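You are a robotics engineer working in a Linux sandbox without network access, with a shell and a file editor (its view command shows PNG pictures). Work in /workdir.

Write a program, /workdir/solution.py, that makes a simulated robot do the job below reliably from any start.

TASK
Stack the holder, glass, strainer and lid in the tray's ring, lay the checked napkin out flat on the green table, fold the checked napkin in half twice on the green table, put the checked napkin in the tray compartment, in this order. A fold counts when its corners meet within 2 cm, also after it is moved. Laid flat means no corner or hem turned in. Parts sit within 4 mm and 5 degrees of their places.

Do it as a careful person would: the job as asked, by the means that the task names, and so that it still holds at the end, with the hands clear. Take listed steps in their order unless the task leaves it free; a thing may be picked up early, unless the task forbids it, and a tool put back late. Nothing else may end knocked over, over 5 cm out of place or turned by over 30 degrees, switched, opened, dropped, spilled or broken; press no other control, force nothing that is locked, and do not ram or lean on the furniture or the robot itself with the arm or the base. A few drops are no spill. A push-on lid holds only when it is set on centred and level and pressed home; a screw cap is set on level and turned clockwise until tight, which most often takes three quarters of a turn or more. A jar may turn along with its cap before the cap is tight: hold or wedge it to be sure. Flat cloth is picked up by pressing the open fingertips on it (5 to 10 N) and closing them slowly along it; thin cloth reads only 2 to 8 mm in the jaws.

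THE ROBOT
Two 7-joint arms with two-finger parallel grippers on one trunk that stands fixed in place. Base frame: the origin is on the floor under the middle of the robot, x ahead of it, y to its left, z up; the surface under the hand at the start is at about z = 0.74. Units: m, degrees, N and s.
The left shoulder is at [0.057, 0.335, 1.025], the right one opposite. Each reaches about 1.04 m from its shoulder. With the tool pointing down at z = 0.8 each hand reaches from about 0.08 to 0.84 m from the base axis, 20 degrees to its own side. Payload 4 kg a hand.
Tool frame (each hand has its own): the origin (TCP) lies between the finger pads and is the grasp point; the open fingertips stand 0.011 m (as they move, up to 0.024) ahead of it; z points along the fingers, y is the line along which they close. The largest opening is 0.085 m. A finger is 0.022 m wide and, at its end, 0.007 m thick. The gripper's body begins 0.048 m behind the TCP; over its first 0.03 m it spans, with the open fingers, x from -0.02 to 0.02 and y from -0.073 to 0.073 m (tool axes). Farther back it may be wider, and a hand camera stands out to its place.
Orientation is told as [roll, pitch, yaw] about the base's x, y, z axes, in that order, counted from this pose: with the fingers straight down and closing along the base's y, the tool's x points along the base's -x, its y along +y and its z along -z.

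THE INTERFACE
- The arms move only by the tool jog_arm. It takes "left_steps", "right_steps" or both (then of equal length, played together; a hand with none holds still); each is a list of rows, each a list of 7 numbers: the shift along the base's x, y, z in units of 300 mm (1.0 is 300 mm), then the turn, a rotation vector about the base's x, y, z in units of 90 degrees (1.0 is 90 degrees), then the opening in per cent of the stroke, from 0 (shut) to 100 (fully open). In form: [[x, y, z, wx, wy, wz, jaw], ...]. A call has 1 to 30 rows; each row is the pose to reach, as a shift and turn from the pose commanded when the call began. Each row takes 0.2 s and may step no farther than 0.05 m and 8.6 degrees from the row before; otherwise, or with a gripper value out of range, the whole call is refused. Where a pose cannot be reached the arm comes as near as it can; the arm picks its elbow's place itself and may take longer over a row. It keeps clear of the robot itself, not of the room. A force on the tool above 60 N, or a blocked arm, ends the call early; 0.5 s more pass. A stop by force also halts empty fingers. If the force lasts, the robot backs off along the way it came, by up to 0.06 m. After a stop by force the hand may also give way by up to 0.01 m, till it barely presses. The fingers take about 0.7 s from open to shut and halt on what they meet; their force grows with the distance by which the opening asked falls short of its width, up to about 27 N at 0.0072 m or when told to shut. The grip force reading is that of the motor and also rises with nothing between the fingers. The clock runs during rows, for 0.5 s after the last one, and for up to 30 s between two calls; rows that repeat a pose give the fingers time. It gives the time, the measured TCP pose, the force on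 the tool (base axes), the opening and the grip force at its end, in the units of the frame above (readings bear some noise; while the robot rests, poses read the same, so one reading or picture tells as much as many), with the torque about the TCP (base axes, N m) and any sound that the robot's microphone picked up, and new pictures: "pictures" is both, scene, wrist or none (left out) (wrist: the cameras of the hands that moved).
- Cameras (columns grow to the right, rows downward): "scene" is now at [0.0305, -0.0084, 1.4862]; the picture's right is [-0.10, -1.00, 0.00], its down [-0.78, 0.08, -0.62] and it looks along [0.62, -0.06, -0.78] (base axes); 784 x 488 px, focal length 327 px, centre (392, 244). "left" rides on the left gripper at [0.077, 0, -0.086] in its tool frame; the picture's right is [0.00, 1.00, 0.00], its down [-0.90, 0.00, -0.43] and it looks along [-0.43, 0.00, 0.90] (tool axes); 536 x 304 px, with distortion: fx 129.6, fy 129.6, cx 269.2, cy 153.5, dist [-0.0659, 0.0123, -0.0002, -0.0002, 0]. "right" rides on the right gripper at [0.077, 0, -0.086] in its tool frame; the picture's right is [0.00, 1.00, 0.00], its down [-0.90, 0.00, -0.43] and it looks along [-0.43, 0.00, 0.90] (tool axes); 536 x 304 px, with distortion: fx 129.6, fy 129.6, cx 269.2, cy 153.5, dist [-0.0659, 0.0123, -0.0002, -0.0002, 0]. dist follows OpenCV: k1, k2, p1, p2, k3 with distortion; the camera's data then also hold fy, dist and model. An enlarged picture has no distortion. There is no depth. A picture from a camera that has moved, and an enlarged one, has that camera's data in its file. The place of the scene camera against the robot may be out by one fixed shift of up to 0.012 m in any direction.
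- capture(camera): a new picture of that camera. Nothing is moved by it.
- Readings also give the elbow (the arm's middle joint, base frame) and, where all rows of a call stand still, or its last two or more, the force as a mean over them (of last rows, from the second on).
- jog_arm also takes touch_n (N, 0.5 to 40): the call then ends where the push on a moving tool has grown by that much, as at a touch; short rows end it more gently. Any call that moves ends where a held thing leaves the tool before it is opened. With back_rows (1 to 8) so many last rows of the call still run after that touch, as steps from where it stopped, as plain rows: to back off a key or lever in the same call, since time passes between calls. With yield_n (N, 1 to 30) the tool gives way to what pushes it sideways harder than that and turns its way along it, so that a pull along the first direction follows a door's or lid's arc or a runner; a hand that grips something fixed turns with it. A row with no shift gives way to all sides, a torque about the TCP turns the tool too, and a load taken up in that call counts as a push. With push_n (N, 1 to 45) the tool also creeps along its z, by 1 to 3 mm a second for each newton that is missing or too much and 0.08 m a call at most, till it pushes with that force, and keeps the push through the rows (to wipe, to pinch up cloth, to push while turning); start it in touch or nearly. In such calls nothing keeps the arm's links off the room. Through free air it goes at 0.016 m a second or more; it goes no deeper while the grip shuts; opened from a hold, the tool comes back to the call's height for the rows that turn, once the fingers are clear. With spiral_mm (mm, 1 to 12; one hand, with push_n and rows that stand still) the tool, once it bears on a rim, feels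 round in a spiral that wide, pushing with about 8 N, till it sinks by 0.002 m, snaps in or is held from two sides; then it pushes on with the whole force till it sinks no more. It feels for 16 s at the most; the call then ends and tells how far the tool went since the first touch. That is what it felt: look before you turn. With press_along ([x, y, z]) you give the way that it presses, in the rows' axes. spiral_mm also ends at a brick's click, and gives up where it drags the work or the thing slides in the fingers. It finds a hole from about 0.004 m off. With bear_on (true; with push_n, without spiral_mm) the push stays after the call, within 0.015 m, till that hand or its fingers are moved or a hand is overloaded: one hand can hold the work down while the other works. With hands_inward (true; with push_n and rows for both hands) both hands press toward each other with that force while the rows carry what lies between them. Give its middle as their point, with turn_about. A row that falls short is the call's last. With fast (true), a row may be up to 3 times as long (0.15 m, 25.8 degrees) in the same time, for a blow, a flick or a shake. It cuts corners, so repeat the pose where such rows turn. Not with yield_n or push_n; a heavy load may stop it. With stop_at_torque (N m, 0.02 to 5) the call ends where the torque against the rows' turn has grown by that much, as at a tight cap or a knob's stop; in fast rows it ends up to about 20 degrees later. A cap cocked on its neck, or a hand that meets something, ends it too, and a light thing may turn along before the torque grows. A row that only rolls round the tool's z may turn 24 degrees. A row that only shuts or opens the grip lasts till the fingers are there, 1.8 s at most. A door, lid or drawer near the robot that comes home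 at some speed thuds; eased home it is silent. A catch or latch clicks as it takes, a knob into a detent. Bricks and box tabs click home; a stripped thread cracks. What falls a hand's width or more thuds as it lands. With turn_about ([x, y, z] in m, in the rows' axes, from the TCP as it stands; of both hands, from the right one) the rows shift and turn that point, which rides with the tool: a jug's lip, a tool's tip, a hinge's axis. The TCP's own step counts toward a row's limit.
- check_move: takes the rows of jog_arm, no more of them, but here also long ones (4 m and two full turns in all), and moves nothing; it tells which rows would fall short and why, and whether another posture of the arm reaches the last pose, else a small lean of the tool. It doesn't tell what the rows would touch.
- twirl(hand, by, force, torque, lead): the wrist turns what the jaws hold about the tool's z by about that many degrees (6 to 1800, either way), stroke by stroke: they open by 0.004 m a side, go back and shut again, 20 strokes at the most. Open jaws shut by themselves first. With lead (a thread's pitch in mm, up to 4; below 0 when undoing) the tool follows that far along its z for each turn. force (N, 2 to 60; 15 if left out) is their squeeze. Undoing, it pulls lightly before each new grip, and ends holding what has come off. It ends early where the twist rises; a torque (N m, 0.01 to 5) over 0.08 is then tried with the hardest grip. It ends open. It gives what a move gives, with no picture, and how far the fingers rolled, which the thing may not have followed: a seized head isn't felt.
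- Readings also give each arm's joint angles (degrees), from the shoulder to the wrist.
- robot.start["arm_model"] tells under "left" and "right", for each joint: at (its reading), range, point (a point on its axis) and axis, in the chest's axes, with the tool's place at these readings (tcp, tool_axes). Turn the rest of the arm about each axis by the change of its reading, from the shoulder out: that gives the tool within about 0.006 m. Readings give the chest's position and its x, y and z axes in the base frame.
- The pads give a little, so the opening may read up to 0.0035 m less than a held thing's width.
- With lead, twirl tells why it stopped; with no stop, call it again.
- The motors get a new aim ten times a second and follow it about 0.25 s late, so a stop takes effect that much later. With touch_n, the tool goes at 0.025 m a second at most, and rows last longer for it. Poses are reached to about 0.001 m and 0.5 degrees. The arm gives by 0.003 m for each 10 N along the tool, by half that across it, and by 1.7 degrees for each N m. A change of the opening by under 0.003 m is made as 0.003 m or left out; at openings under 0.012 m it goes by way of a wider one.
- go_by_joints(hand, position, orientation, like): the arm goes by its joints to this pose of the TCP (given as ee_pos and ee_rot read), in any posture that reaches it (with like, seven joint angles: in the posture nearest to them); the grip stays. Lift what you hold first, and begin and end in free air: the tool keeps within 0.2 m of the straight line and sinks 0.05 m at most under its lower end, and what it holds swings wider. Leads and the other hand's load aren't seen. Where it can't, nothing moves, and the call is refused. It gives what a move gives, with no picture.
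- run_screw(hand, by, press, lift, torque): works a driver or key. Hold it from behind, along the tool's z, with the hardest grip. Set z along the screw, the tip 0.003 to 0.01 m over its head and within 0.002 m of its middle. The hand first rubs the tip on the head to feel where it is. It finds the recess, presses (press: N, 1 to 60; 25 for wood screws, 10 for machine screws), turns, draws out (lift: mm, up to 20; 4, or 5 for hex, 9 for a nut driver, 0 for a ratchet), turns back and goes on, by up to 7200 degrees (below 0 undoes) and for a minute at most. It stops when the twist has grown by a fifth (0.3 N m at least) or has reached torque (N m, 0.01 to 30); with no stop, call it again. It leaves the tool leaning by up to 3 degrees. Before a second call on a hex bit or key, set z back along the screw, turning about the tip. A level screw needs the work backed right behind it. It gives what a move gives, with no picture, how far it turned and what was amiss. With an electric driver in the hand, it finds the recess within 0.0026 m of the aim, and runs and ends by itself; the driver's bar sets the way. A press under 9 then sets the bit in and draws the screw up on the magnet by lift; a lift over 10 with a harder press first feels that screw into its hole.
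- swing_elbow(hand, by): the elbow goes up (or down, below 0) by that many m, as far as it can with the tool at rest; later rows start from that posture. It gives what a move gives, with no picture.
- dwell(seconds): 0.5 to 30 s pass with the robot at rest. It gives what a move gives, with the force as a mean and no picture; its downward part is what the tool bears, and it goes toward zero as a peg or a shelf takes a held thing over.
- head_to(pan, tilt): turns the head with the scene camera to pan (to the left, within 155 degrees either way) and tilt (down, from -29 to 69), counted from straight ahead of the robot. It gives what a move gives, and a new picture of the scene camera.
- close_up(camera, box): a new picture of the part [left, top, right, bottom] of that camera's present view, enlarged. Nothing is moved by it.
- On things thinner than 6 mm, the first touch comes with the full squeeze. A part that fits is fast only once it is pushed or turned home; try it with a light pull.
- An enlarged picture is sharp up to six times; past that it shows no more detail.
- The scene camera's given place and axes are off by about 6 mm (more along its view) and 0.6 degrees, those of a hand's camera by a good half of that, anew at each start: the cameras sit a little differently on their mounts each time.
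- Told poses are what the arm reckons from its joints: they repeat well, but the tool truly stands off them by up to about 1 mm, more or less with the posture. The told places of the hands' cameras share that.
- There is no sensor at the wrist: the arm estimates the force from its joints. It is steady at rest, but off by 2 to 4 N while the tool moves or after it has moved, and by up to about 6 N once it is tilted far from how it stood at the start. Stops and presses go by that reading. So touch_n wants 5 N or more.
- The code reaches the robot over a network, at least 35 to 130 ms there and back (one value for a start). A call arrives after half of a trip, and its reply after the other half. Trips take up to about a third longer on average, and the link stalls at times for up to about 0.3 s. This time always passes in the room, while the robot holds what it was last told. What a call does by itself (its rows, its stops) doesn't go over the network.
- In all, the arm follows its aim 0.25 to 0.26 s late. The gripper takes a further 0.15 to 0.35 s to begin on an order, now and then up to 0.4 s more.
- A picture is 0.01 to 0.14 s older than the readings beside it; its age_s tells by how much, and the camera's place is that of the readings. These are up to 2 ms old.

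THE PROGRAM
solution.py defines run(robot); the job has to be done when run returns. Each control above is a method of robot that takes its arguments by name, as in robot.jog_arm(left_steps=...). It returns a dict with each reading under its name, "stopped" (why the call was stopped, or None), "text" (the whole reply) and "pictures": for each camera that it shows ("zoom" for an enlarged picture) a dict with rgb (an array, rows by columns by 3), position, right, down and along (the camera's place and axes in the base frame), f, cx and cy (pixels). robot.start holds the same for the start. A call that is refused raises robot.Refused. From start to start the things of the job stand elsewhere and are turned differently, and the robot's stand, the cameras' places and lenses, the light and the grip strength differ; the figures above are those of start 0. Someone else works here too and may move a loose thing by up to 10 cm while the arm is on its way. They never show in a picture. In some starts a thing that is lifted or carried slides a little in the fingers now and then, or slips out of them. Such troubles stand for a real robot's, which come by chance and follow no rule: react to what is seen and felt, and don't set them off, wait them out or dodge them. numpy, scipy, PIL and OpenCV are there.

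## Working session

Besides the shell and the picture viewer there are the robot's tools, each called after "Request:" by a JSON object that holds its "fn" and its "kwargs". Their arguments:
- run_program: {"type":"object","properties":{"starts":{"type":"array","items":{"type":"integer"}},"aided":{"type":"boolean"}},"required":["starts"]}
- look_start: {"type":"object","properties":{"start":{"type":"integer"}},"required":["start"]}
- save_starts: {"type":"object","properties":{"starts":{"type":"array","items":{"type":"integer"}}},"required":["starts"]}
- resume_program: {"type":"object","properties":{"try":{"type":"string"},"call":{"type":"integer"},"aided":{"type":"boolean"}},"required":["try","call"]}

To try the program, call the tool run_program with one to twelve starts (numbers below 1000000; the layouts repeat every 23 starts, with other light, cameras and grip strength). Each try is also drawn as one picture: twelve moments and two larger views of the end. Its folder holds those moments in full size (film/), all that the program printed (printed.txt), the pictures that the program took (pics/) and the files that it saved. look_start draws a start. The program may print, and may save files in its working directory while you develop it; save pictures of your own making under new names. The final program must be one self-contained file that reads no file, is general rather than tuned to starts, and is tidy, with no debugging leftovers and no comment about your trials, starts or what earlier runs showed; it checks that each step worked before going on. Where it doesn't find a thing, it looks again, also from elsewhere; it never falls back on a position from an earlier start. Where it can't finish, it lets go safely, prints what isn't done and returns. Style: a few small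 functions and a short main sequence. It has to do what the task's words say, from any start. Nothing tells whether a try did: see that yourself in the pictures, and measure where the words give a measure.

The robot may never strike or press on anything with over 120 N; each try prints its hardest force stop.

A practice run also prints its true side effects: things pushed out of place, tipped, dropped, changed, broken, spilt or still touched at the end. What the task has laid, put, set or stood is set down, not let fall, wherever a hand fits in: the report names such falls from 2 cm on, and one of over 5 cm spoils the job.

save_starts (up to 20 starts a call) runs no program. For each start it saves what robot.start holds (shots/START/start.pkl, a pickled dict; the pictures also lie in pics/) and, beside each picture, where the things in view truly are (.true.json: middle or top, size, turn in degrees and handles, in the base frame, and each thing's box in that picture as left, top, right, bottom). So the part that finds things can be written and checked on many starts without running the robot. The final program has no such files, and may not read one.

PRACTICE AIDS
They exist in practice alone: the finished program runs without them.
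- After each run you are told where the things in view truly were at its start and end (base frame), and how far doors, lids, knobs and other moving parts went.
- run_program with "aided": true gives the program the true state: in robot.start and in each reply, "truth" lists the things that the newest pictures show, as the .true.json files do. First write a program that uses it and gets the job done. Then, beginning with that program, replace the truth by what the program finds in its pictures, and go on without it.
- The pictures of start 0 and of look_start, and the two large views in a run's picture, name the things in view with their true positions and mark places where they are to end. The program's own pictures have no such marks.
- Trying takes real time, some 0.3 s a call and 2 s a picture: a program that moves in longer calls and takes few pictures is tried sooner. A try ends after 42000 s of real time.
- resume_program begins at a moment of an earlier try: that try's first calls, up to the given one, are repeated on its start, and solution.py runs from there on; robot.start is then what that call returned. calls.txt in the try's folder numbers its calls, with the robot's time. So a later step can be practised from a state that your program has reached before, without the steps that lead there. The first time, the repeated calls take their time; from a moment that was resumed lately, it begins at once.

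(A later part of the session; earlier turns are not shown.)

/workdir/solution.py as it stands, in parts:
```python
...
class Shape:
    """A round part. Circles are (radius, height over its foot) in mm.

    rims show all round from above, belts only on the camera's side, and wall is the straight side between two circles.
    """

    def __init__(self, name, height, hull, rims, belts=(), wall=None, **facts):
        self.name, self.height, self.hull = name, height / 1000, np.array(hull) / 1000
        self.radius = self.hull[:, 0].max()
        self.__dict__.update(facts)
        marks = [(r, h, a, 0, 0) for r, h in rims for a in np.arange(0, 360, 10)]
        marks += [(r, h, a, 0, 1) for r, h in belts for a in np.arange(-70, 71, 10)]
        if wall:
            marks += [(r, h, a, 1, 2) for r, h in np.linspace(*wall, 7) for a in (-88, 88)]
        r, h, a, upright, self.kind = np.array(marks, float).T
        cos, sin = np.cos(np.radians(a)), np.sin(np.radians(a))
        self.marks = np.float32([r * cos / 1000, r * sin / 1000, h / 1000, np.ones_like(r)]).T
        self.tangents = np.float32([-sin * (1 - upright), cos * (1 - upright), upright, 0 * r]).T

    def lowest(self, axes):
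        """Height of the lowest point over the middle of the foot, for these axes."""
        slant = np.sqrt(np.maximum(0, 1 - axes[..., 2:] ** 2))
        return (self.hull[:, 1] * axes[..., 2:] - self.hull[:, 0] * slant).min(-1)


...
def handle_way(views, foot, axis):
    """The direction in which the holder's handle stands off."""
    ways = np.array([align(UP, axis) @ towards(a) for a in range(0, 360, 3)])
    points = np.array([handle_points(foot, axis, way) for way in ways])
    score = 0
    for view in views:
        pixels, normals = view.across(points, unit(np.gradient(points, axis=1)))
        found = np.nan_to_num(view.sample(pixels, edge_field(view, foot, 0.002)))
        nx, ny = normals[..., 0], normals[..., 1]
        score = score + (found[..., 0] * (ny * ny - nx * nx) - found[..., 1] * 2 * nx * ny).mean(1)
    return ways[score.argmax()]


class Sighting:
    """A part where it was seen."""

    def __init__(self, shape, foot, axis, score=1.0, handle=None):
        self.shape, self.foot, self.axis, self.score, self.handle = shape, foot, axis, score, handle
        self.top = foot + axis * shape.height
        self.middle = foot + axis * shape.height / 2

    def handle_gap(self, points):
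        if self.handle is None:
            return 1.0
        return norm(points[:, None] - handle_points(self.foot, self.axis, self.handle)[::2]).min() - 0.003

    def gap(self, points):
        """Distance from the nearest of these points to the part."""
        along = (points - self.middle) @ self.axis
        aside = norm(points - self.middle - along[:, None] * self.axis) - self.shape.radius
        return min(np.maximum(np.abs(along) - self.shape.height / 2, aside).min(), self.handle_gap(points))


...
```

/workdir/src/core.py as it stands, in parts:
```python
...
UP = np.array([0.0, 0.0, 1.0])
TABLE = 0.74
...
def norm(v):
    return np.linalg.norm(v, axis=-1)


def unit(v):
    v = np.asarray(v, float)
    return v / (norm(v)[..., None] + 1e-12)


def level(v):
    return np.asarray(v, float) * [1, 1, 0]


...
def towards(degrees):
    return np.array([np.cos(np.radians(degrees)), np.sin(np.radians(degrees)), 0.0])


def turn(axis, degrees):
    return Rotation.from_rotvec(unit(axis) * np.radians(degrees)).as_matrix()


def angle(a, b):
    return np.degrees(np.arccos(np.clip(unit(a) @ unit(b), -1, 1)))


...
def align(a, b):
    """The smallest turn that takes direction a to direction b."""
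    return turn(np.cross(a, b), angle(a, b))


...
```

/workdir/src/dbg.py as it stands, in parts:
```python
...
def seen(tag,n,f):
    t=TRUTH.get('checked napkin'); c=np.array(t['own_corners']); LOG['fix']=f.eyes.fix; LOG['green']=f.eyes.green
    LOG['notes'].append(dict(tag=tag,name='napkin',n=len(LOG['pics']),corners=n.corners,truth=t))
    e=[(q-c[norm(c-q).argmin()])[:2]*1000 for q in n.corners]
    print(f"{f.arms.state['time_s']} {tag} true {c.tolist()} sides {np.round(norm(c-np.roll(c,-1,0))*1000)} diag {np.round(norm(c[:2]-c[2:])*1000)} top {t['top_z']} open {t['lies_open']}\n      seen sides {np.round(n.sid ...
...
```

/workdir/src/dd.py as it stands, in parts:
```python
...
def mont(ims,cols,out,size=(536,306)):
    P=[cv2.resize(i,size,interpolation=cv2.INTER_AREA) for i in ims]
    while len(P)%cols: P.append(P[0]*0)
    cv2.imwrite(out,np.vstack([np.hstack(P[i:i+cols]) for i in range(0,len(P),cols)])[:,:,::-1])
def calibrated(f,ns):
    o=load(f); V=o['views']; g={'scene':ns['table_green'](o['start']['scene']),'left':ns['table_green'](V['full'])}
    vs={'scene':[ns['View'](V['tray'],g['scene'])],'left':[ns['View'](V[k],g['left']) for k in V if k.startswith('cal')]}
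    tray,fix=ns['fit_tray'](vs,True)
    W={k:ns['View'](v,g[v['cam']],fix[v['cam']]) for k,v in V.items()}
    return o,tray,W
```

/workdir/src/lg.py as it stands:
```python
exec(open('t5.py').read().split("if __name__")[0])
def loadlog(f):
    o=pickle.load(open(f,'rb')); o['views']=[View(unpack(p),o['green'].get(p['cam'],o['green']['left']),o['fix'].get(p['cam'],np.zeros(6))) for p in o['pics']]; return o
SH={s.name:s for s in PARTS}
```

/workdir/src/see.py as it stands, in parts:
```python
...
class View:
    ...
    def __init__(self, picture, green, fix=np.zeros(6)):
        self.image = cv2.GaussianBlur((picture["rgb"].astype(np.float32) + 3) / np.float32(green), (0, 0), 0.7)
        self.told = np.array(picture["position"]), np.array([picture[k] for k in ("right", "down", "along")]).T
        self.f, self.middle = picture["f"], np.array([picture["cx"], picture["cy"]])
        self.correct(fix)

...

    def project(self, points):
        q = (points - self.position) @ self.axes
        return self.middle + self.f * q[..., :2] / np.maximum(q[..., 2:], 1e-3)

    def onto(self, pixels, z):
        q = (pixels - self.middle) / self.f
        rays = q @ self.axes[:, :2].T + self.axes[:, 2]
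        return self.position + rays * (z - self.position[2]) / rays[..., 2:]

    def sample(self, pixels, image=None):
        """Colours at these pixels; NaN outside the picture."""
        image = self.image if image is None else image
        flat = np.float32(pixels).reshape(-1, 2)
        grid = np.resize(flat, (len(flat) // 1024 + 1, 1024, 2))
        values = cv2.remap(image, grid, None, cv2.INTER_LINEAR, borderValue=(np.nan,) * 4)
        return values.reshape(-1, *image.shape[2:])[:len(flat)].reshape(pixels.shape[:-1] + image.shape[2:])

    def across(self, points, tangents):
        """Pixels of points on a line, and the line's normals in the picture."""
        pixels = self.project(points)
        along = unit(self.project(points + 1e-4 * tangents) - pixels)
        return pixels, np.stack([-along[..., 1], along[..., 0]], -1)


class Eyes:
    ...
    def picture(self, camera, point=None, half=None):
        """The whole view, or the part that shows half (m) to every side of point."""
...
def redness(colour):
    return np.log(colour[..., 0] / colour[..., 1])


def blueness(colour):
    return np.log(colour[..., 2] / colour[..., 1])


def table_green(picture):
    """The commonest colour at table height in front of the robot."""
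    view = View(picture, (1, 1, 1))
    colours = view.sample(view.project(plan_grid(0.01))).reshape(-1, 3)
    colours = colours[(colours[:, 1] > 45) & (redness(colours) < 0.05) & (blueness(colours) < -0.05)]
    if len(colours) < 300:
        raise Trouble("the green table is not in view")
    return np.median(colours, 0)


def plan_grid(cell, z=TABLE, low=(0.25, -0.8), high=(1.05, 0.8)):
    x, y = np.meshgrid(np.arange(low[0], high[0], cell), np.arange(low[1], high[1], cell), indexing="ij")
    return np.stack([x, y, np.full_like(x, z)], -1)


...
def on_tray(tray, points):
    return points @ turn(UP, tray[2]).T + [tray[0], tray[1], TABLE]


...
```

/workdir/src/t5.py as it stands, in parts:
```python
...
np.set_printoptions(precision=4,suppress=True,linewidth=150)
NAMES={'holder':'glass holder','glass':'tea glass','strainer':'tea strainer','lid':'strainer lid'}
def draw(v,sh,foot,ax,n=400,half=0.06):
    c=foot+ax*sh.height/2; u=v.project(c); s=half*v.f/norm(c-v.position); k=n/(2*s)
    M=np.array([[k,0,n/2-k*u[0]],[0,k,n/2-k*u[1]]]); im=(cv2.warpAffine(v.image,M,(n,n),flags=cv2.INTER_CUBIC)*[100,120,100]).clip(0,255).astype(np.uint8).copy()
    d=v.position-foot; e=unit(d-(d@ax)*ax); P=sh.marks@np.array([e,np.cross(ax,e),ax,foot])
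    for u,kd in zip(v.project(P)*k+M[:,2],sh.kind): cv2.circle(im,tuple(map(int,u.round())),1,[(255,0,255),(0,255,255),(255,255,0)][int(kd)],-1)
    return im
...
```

View /tmp/a.png

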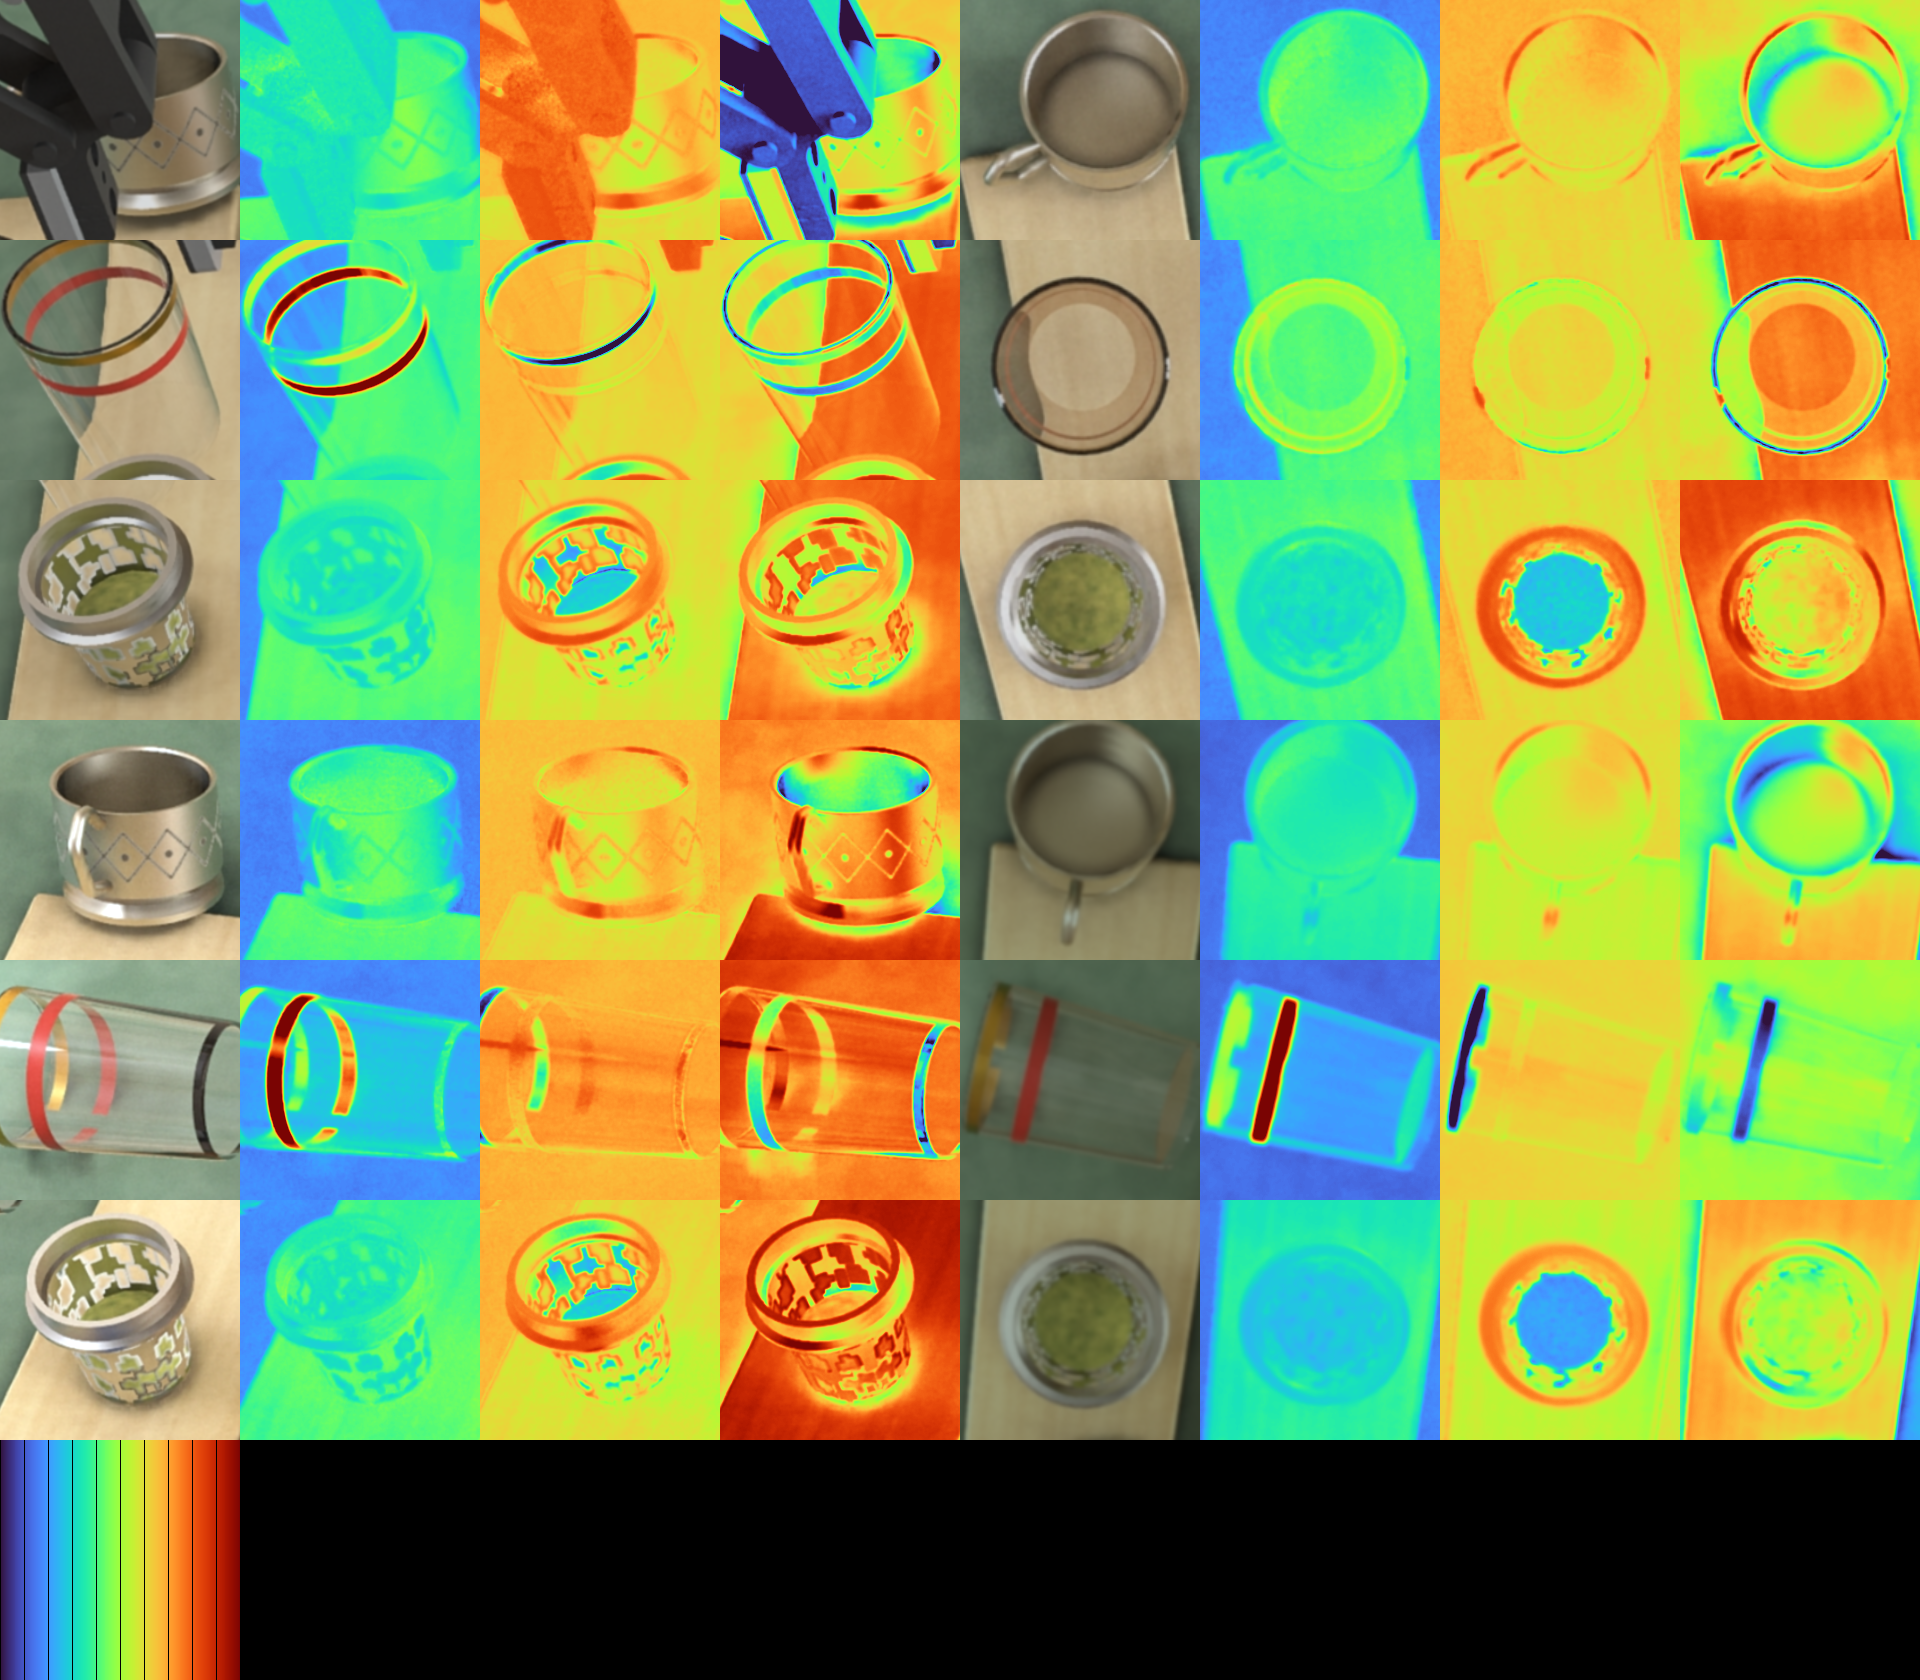

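```bash
cd /workdir/src; mkdir -p old; cp *.py old/; cat > parts.py <<'E'


# ---------------------------------------------------------------- seeing the round parts

BOARD = TABLE + 0.012
FLOOR = TABLE + 0.006
RIM, BELT, WALL, TINT = range(4)


class Shape:
    """A round part. Circles are (radius, height over its foot) in mm.

    Rims show all round from above and belts only on the camera's side; the wall runs straight between two circles.
    Along the circle cue it shows its colour: a range of (redness, blueness, brightness).
    """

    def __init__(self, name, hull, rims, cue, colour, belts=(), wall=None, **facts):
        self.name, self.hull, self.cue, self.colour = name, np.array(hull) / 1000, cue[1] / 1000, np.float32(colour)
        self.radius, self.height = self.hull.max(0)
        self.__dict__.update(facts)
        marks = [(r, h, a, RIM) for r, h in rims for a in range(0, 360, 10)]
        marks += [(r, h, a, BELT) for r, h in belts for a in range(-70, 71, 10)]
        marks += [(r, h, a, WALL) for r, h in (np.linspace(*wall, 7) if wall else ()) for a in (-88, 88)]
        marks += [(*cue, a, TINT) for a in range(0, 360, 20)]
        r, h, a, self.kind = np.array(marks, float).T
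        cos, sin, wall = np.cos(np.radians(a)), np.sin(np.radians(a)), self.kind == WALL
        self.marks = np.float32([r * cos / 1000, r * sin / 1000, h / 1000, np.ones_like(r)]).T
        self.tangents = np.float32([-sin * ~wall, cos * ~wall, wall, 0 * r]).T

    def lowest(self, axes):
        """Height of the lowest point over the middle of the foot, for these axes."""
        slant = np.sqrt(np.maximum(0, 1 - axes[..., 2:] ** 2))
        return (self.hull[:, 1] * axes[..., 2:] - self.hull[:, 0] * slant).min(-1)

    def tint(self, view):
        """How well each pixel has this part's colour, from 0 to 1."""
        values = np.dstack([redness(view.image), blueness(view.image), np.log(view.image[..., 1])])
        return np.clip(np.minimum(values - self.colour[:, 0], self.colour[:, 1] - values).min(2) / 0.06 + 0.5, 0, 1)


RING = Shape("ring", [(38, 0), (38, 6)], [(33.5, 6), (38, 6)], (36, 6), [(0.35, 0.8), (-0.6, -0.1), (-9, 9)])
HOLDER = Shape("holder", [(33, 0), (32, 48.5)], [(32, 48.5), (30.2, 47.5)], (14, 42), [(0.17, 0.45), (-0.17, 0.1), (-0.9, 0.15)],
               belts=[(33, 0.7), (33, 4.7), (31.5, 10)], wall=[(31.5, 13), (31.5, 44)],
               width=0.065, grip=0.035, depth=0.013, seat=0.0)
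GLASS = Shape("glass", [(25, 0), (30.8, 85)], [(30.8, 84), (30.5, 78), (29.8, 64.2), (29.5, 58.7)], (29.6, 61.5),
              [(0.7, 9), (-0.25, 0.3), (-9, 9)], wall=[(26, 10), (30, 76)],
              width=0.062, grip=0.080, depth=0.014, seat=0.0125)
STRAINER = Shape("strainer", [(19, 0), (32.5, 52), (29.3, 62)], [(29.3, 62), (25.8, 62)], (10, 30), [(0.05, 0.34), (-1.0, -0.3), (-9, 9)],
                 belts=[(32.5, 52.2)], width=0.065, grip=0.051, depth=0.005, seat=0.047)
LID = Shape("lid", [(23, 0), (29.3, 9), (7.8, 28)], [(29.3, 9), (7.8, 26.7)], (20, 12), [(-9, 0.15), (0.38, 9), (-9, 9)],
            belts=[(7.3, 14)], width=0.016, grip=0.024, depth=0.006, seat=0.1025)
PARTS = (HOLDER, GLASS, STRAINER, LID)
HANDLE = np.array([(34, 46), (42, 53), (49, 55), (56, 46), (55, 38), (46, 20), (34, 19)]) / 1000


class Sighting:
    """A part where it was seen."""

    def __init__(self, shape, foot, axis, score=1.0, handle=None):
        self.shape, self.foot, self.axis, self.score, self.handle = shape, foot, axis, score, handle
        self.top = foot + axis * shape.height
        self.middle = foot + axis * shape.height / 2

    def handle_gap(self, points):
        if self.handle is None:
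            return 1.0
        return norm(points[:, None] - handle_points(self.foot, self.axis, self.handle)[::2]).min() - 0.003

    def gap(self, points):
        """Distance from the nearest of these points to the part."""
        along = (points - self.middle) @ self.axis
        aside = norm(points - self.middle - along[:, None] * self.axis) - self.shape.radius
        return min(np.maximum(np.abs(along) - self.shape.height / 2, aside).min(), self.handle_gap(points))


def edge_field(view, near):
    """Which way the edges run at each pixel, as a doubled angle."""
    scale = view.scale(near)
    image = cv2.GaussianBlur(np.log(view.image), (0, 0), max(0.3, 0.0003 * scale))
    gx, gy = (cv2.Sobel(image, -1, *d) * np.float32(scale / 8000) for d in ((1, 0), (0, 1)))
    xx, yy, xy = (gx * gx).sum(2), (gy * gy).sum(2), (gx * gy).sum(2)
    return np.dstack([yy - xx, -2 * xy]) / ((xx + yy + 0.004) ** 0.8)[..., None]


def along_edges(found, tx, ty):
    return (found[..., 0] * (tx * tx - ty * ty) + found[..., 1] * 2 * tx * ty) / (tx * tx + ty * ty + 1e-9)


def agreement(shape, view, field, feet, axes):
    """How well the shape's edges and colour match the picture, for many poses at once."""
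    foot, axis = np.float32((feet - view.position) @ view.axes), np.float32(axes @ view.axes)
    aside = (foot * axis).sum(1, keepdims=True) * axis - foot
    frame = np.stack([unit(aside), np.cross(axis, unit(aside)), axis, foot], 1).astype(np.float32)
    p, t = shape.marks @ frame, shape.tangents @ frame
    flat = p[..., :2] / p[..., 2:]
    found = np.nan_to_num(view.sample(view.middle + view.f * flat, field))
    match = along_edges(found, t[..., 0] - flat[..., 0] * t[..., 2], t[..., 1] - flat[..., 1] * t[..., 2])
    from_side = norm(aside) > shape.radius + 0.015
    edges = np.where(from_side, match[:, shape.kind != TINT].mean(1), match[:, shape.kind == RIM].mean(1))
    return 0.8 * edges + 0.2 * found[:, shape.kind == TINT, 2].mean(1)


def refine(shape, views, feet, axes, cost, shift=np.eye(3), swivel=np.eye(3)):
    """Searches on from the given poses for the best match less cost. Rows of shift and swivel scale its steps."""
    random = np.random.default_rng(0)
    middle, near = shape.height * 0.75, feet.mean(0)
    sharp = [np.dstack([edge_field(view, near), shape.tint(view)]) for view in views]
    for blur, keep, rounds in ((0.002, 150, 3), (0.001, 40, 4), (0.0005, 12, 5)):
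        fields = [cv2.GaussianBlur(field, (0, 0), blur * view.scale(near)) for view, field in zip(views, sharp)]
        for k in range(rounds):
            score = np.concatenate([np.mean([agreement(shape, view, field, feet[i:i + 2000], axes[i:i + 2000])
                                             for view, field in zip(views, fields)], 0) for i in range(0, len(feet), 2000)])
            best = np.argsort(cost(feet, axes) - score)[:keep]
            part = Sighting(shape, feet[best[0]], axes[best[0]], score[best[0]])
            parents = np.resize(best, 900)
            stride = blur * 0.7 ** k * (np.arange(900) >= len(best))[:, None]
            centres = feet[parents] + middle * axes[parents] + stride * random.normal(size=(900, len(shift))) @ shift
            spin = stride / shape.radius * random.normal(size=(900, len(swivel))) @ swivel
            axes = unit(axes[parents] + np.cross(spin, axes[parents]))
            feet = centres - middle * axes
    if shape is HOLDER:
        part.handle = handle_way(views, part.foot, part.axis)
    return part


def handle_points(foot, axis, way):
    line = np.vstack([np.linspace(a, b, 4, endpoint=False) for a, b in zip(HANDLE, HANDLE[1:])])
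    return foot + line @ np.array([way, axis])


def handle_way(views, foot, axis):
    """The direction in which the holder's handle stands off."""
    ways = np.array([align(UP, axis) @ towards(a) for a in range(0, 360, 3)])
    points = np.array([handle_points(foot, axis, way) for way in ways])
    score = 0
    for view in views:
        pixels, normals = view.across(points, unit(np.gradient(points, axis=1)))
        field = cv2.GaussianBlur(edge_field(view, foot), (0, 0), 0.002 * view.scale(foot))
        score = score + along_edges(np.nan_to_num(view.sample(pixels, field)), normals[..., 1], -normals[..., 0]).mean(1)
    return ways[score.argmax()]


def scattered(part, shift, swivel, count=6000):
    """Poses about that of part. Rows of shift (m) and swivel (rad) give the scatter."""
    random = np.random.default_rng(1)
    axes = unit(part.axis + np.cross(random.normal(size=(count, len(swivel))) @ swivel, part.axis))
    return part.foot + part.shape.height * 0.75 * (part.axis - axes) + random.normal(size=(count, 3)) @ shift, axes


def measure(part, views, shift, swivel):
    """Where a part is that is expected at a pose, give or take the rows of shift (m) and swivel (rad)."""
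    def cost(feet, axes):
        moved = feet - part.foot + part.shape.height * 0.75 * (axes - part.axis)
        return 0.005 * (norm(moved @ np.linalg.pinv(shift)) ** 2 + norm(np.cross(part.axis, axes) @ np.linalg.pinv(swivel)) ** 2)

    steps = [rows / np.maximum(norm(rows)[:, None], full) for rows, full in ((shift, 0.002), (swivel, 0.05))]
    return refine(part.shape, views, *scattered(part, shift, swivel), cost, *steps)


def colour_spots(shape, view, region, count):
    """The pixels about which most of the part's colour shows, among those over the region (a grid of points)."""
    pixels = view.project(region + UP * shape.cue)
    amount = cv2.GaussianBlur(shape.tint(view), (0, 0), 0.8 * shape.radius * view.scale(region.mean((0, 1))))
    amount = np.nan_to_num(view.sample(pixels, amount))
    peaks = (amount >= cv2.dilate(amount, np.ones((7, 7)))) & (amount > 0.01)
    return pixels[peaks][np.argsort(-amount[peaks])[:count]]


def resting_poses(shape, view, pixel, reach=0.018):
    """Poses in which the part stands, leans or lies with its colour near this pixel."""
    axes = np.array([turn(towards(way), tilt) @ UP for tilt in (0, 10, 20, 30, 87)
                     for way in np.linspace(0, 360, max(1, int(36 * np.sin(np.radians(tilt)))), endpoint=False)])
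    heights, axes = np.append(TABLE - shape.lowest(axes), [FLOOR, BOARD]), np.vstack([axes, UP, UP])
    feet = view.onto(pixel, (heights + shape.cue * axes[:, 2])[:, None]) - shape.cue * axes
    shifts = plan_grid(0.003, 0, (-reach, -reach), (reach, reach)).reshape(-1, 3)
    shifts = shifts[norm(shifts) <= reach]
    return (feet[:, None] + shifts).reshape(-1, 3), np.repeat(axes, len(shifts), 0)


def spot(shape, views, around, half, last=None, others=()):
    """The best match for a part at rest within half (m) of around, or where it was last; clear of the others."""
    region = plan_grid(0.005, TABLE, around[:2] - half, around[:2] + half)
    poses = [resting_poses(shape, view, pixel) for view in views for pixel in colour_spots(shape, view, region, 2 if last else 3)]
    poses += [scattered(last, 0.004 * np.eye(3), 0.15 * np.eye(3))] if last else []
    if not poses:
        return Sighting(shape, around, UP, 0.0)
    highest = max(BOARD, last.foot[2] + shape.lowest(last.axis)) if last else BOARD

    def cost(feet, axes):
        low, middles = feet[:, 2] + shape.lowest(axes), feet + axes * shape.height / 2
        crowded = sum(norm(level(middles - other.middle)) < 0.04 for other in others)
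        return 10 * np.maximum(0, np.maximum(TABLE - low, low - highest) - 0.001) + 0.3 * np.minimum(norm(level(axes)), 0.07) + crowded

    return refine(shape, views, *map(np.vstack, zip(*poses)), cost)
E
python3 - <<'E'
s=open('see.py').read()
s=s.replace('''        self.image = cv2.GaussianBlur((picture["rgb"].astype(np.float32) + 3) / np.float32(green), (0, 0), 0.7)
''','''        image = cv2.GaussianBlur((picture["rgb"].astype(np.float32) + 3) / np.float32(green), (0, 0), 0.7)
        table = image[(np.abs(redness(image)) < 0.07) & (np.abs(blueness(image)) < 0.07)]
        self.image = image / (np.median(table[:, 1]) if len(table) > 500 else np.float32(1))
''')
s=s.replace('''    def project(self, points):''','''    def scale(self, point):
        """Pixels to a metre at this point."""
        return self.f / norm(point - self.position)

    def project(self, points):''')
open('see.py','w').write(s)
E
cat > t9.py <<'E'
exec(open('lg.py').read())
import json
def true_pose(sh,t):
    return np.array(t['centre']),t['tilt']
ims=[]
for f in ('024_start23','024_start39'):
    o,tray,W=calibrated(f'../runs/{f}/data.pkl',globals()); T=o['truth0']; found=[]
    for sh in PARTS[::-1]:
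        n=NAMES[sh.name]; t=time.time(); r=spot(sh,[W['board']],on_tray(tray,np.array([0,0.24,0])),0.3,None,found); t1=time.time()-t; found.append(r)
        vs=[W['s '+n],W['w0 '+n]]; t=time.time(); p=spot(sh,vs,r.middle,0.06,r)
        print(n,T[n]['centre'],T[n]['tilt'],'| rough',r.middle,round(angle(r.axis,UP)),round(float(r.score),2),round(t1,1),'| fine',p.middle,round(angle(p.axis,UP),1),round(float(p.score),2),'low',round(float(p.foot[2]+sh.lowest(p.axis)),4),round(time.time()-t,1))
        ims+=[draw(W['board'],sh,r.foot,r.axis,300)]+[draw(v,sh,p.foot,p.axis,300) for v in vs]
mont(ims,6,'/tmp/a.png',(300,300))
E
sed -i 's/\[(255,0,255),(0,255,255),(255,255,0)\]/[(255,0,255),(0,255,255),(255,255,0),(0,0,255)]/' t5.py; python3 - < t9.py
```

```text
Traceback (most recent call last):
  File "<stdin>", line 7, in <module>
  File "/workdir/src/dd.py", line 12, in calibrated
    o=load(f); V=o['views']; g={'scene':ns['table_green'](o['start']['scene']),'left':ns['table_green'](V['full'])}
                                        ~~~~~~~~~~~~~~~~~^^^^^^^^^^^^^^^^^^^^^
  File "<string>", line 96, in table_green
Trouble: the green table is not in view
```

View /tmp/a.png

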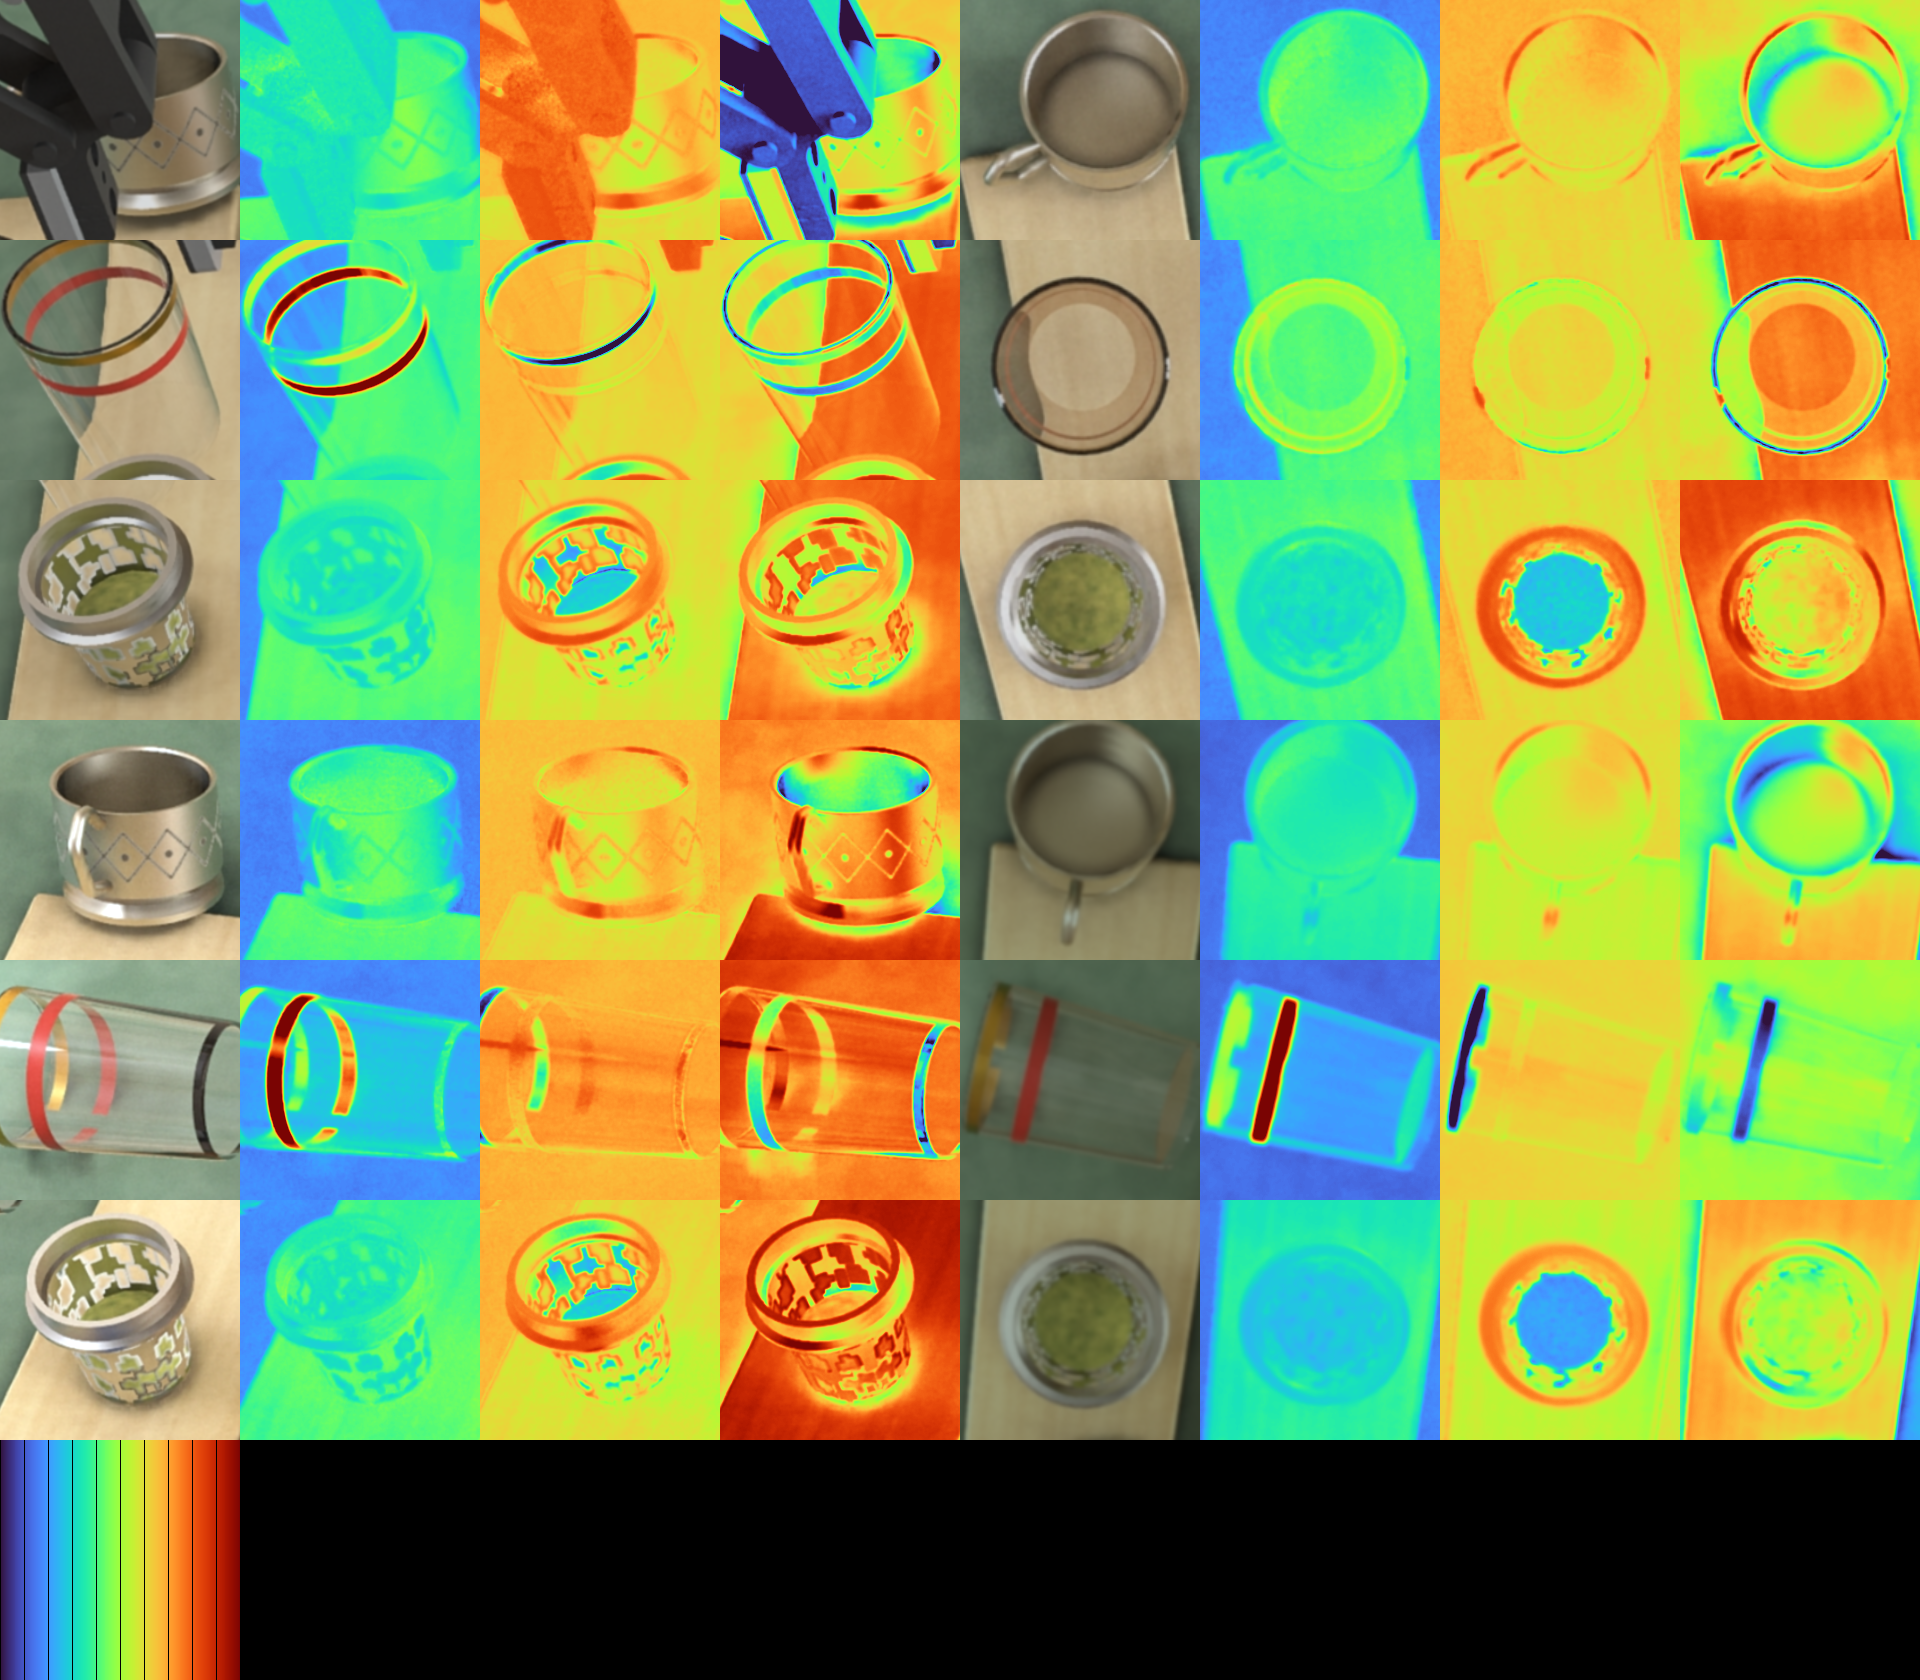

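```bash
cd /workdir/src; python3 - <<'E'
s=open('see.py').read()
s=s.replace('''    colours = view.sample(view.project(plan_grid(0.01))).reshape(-1, 3)
''','''    colours = view.sample(view.project(plan_grid(0.01)), picture["rgb"] + np.float32(3)).reshape(-1, 3)
''')
open('see.py','w').write(s)
E
python3 - < t9.py
```

```text
strainer lid [0.412, 0.24, 0.763] 28 | rough [0.4105 0.2392 0.7625] 28 0.54 0.2 | fine [0.41   0.2393 0.7623] 28.2 0.61 low 0.7391 0.4
tea strainer [0.531, 0.211, 0.783] 0 | rough [0.5292 0.2102 0.7829] 1 0.39 0.1 | fine [0.5297 0.2111 0.782 ] 0.1 0.5 low 0.7509 0.4
tea glass [0.621, 0.229, 0.795] 0 | rough [0.6211 0.2296 0.7944] 0 0.47 0.3 | fine [0.6212 0.2293 0.7938] 0.2 0.58 low 0.7512 0.5
glass holder [0.759, 0.194, 0.779] 19 | rough [0.7132 0.1777 0.7788] 40 0.37 0.3 | fine [0.7677 0.1822 0.764 ] 0.9 0.42 low 0.7393 0.7
strainer lid [0.461, 0.374, 0.766] 0 | rough [0.4632 0.3755 0.7622] 0 0.54 0.1 | fine [0.4598 0.3727 0.7673] 0.7 0.6 low 0.753 0.3
tea strainer [0.545, 0.398, 0.783] 0 | rough [0.5528 0.4031 0.7743] 1 0.45 0.1 | fine [0.5445 0.3965 0.7843] 0.3 0.5 low 0.7533 0.3
tea glass [0.633, 0.53, 0.769] 87 | rough [0.6327 0.5299 0.7705] 90 0.31 0.2 | fine [0.6331 0.5301 0.7695] 87.8 0.44 low 0.7404 0.5
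glass holder [0.771, 0.412, 0.78] 16 | rough [0.7772 0.4077 0.7763] 0 0.34 0.3 | fine [0.7811 0.4093 0.7744] 17.2 0.53 low 0.7415 0.4
```

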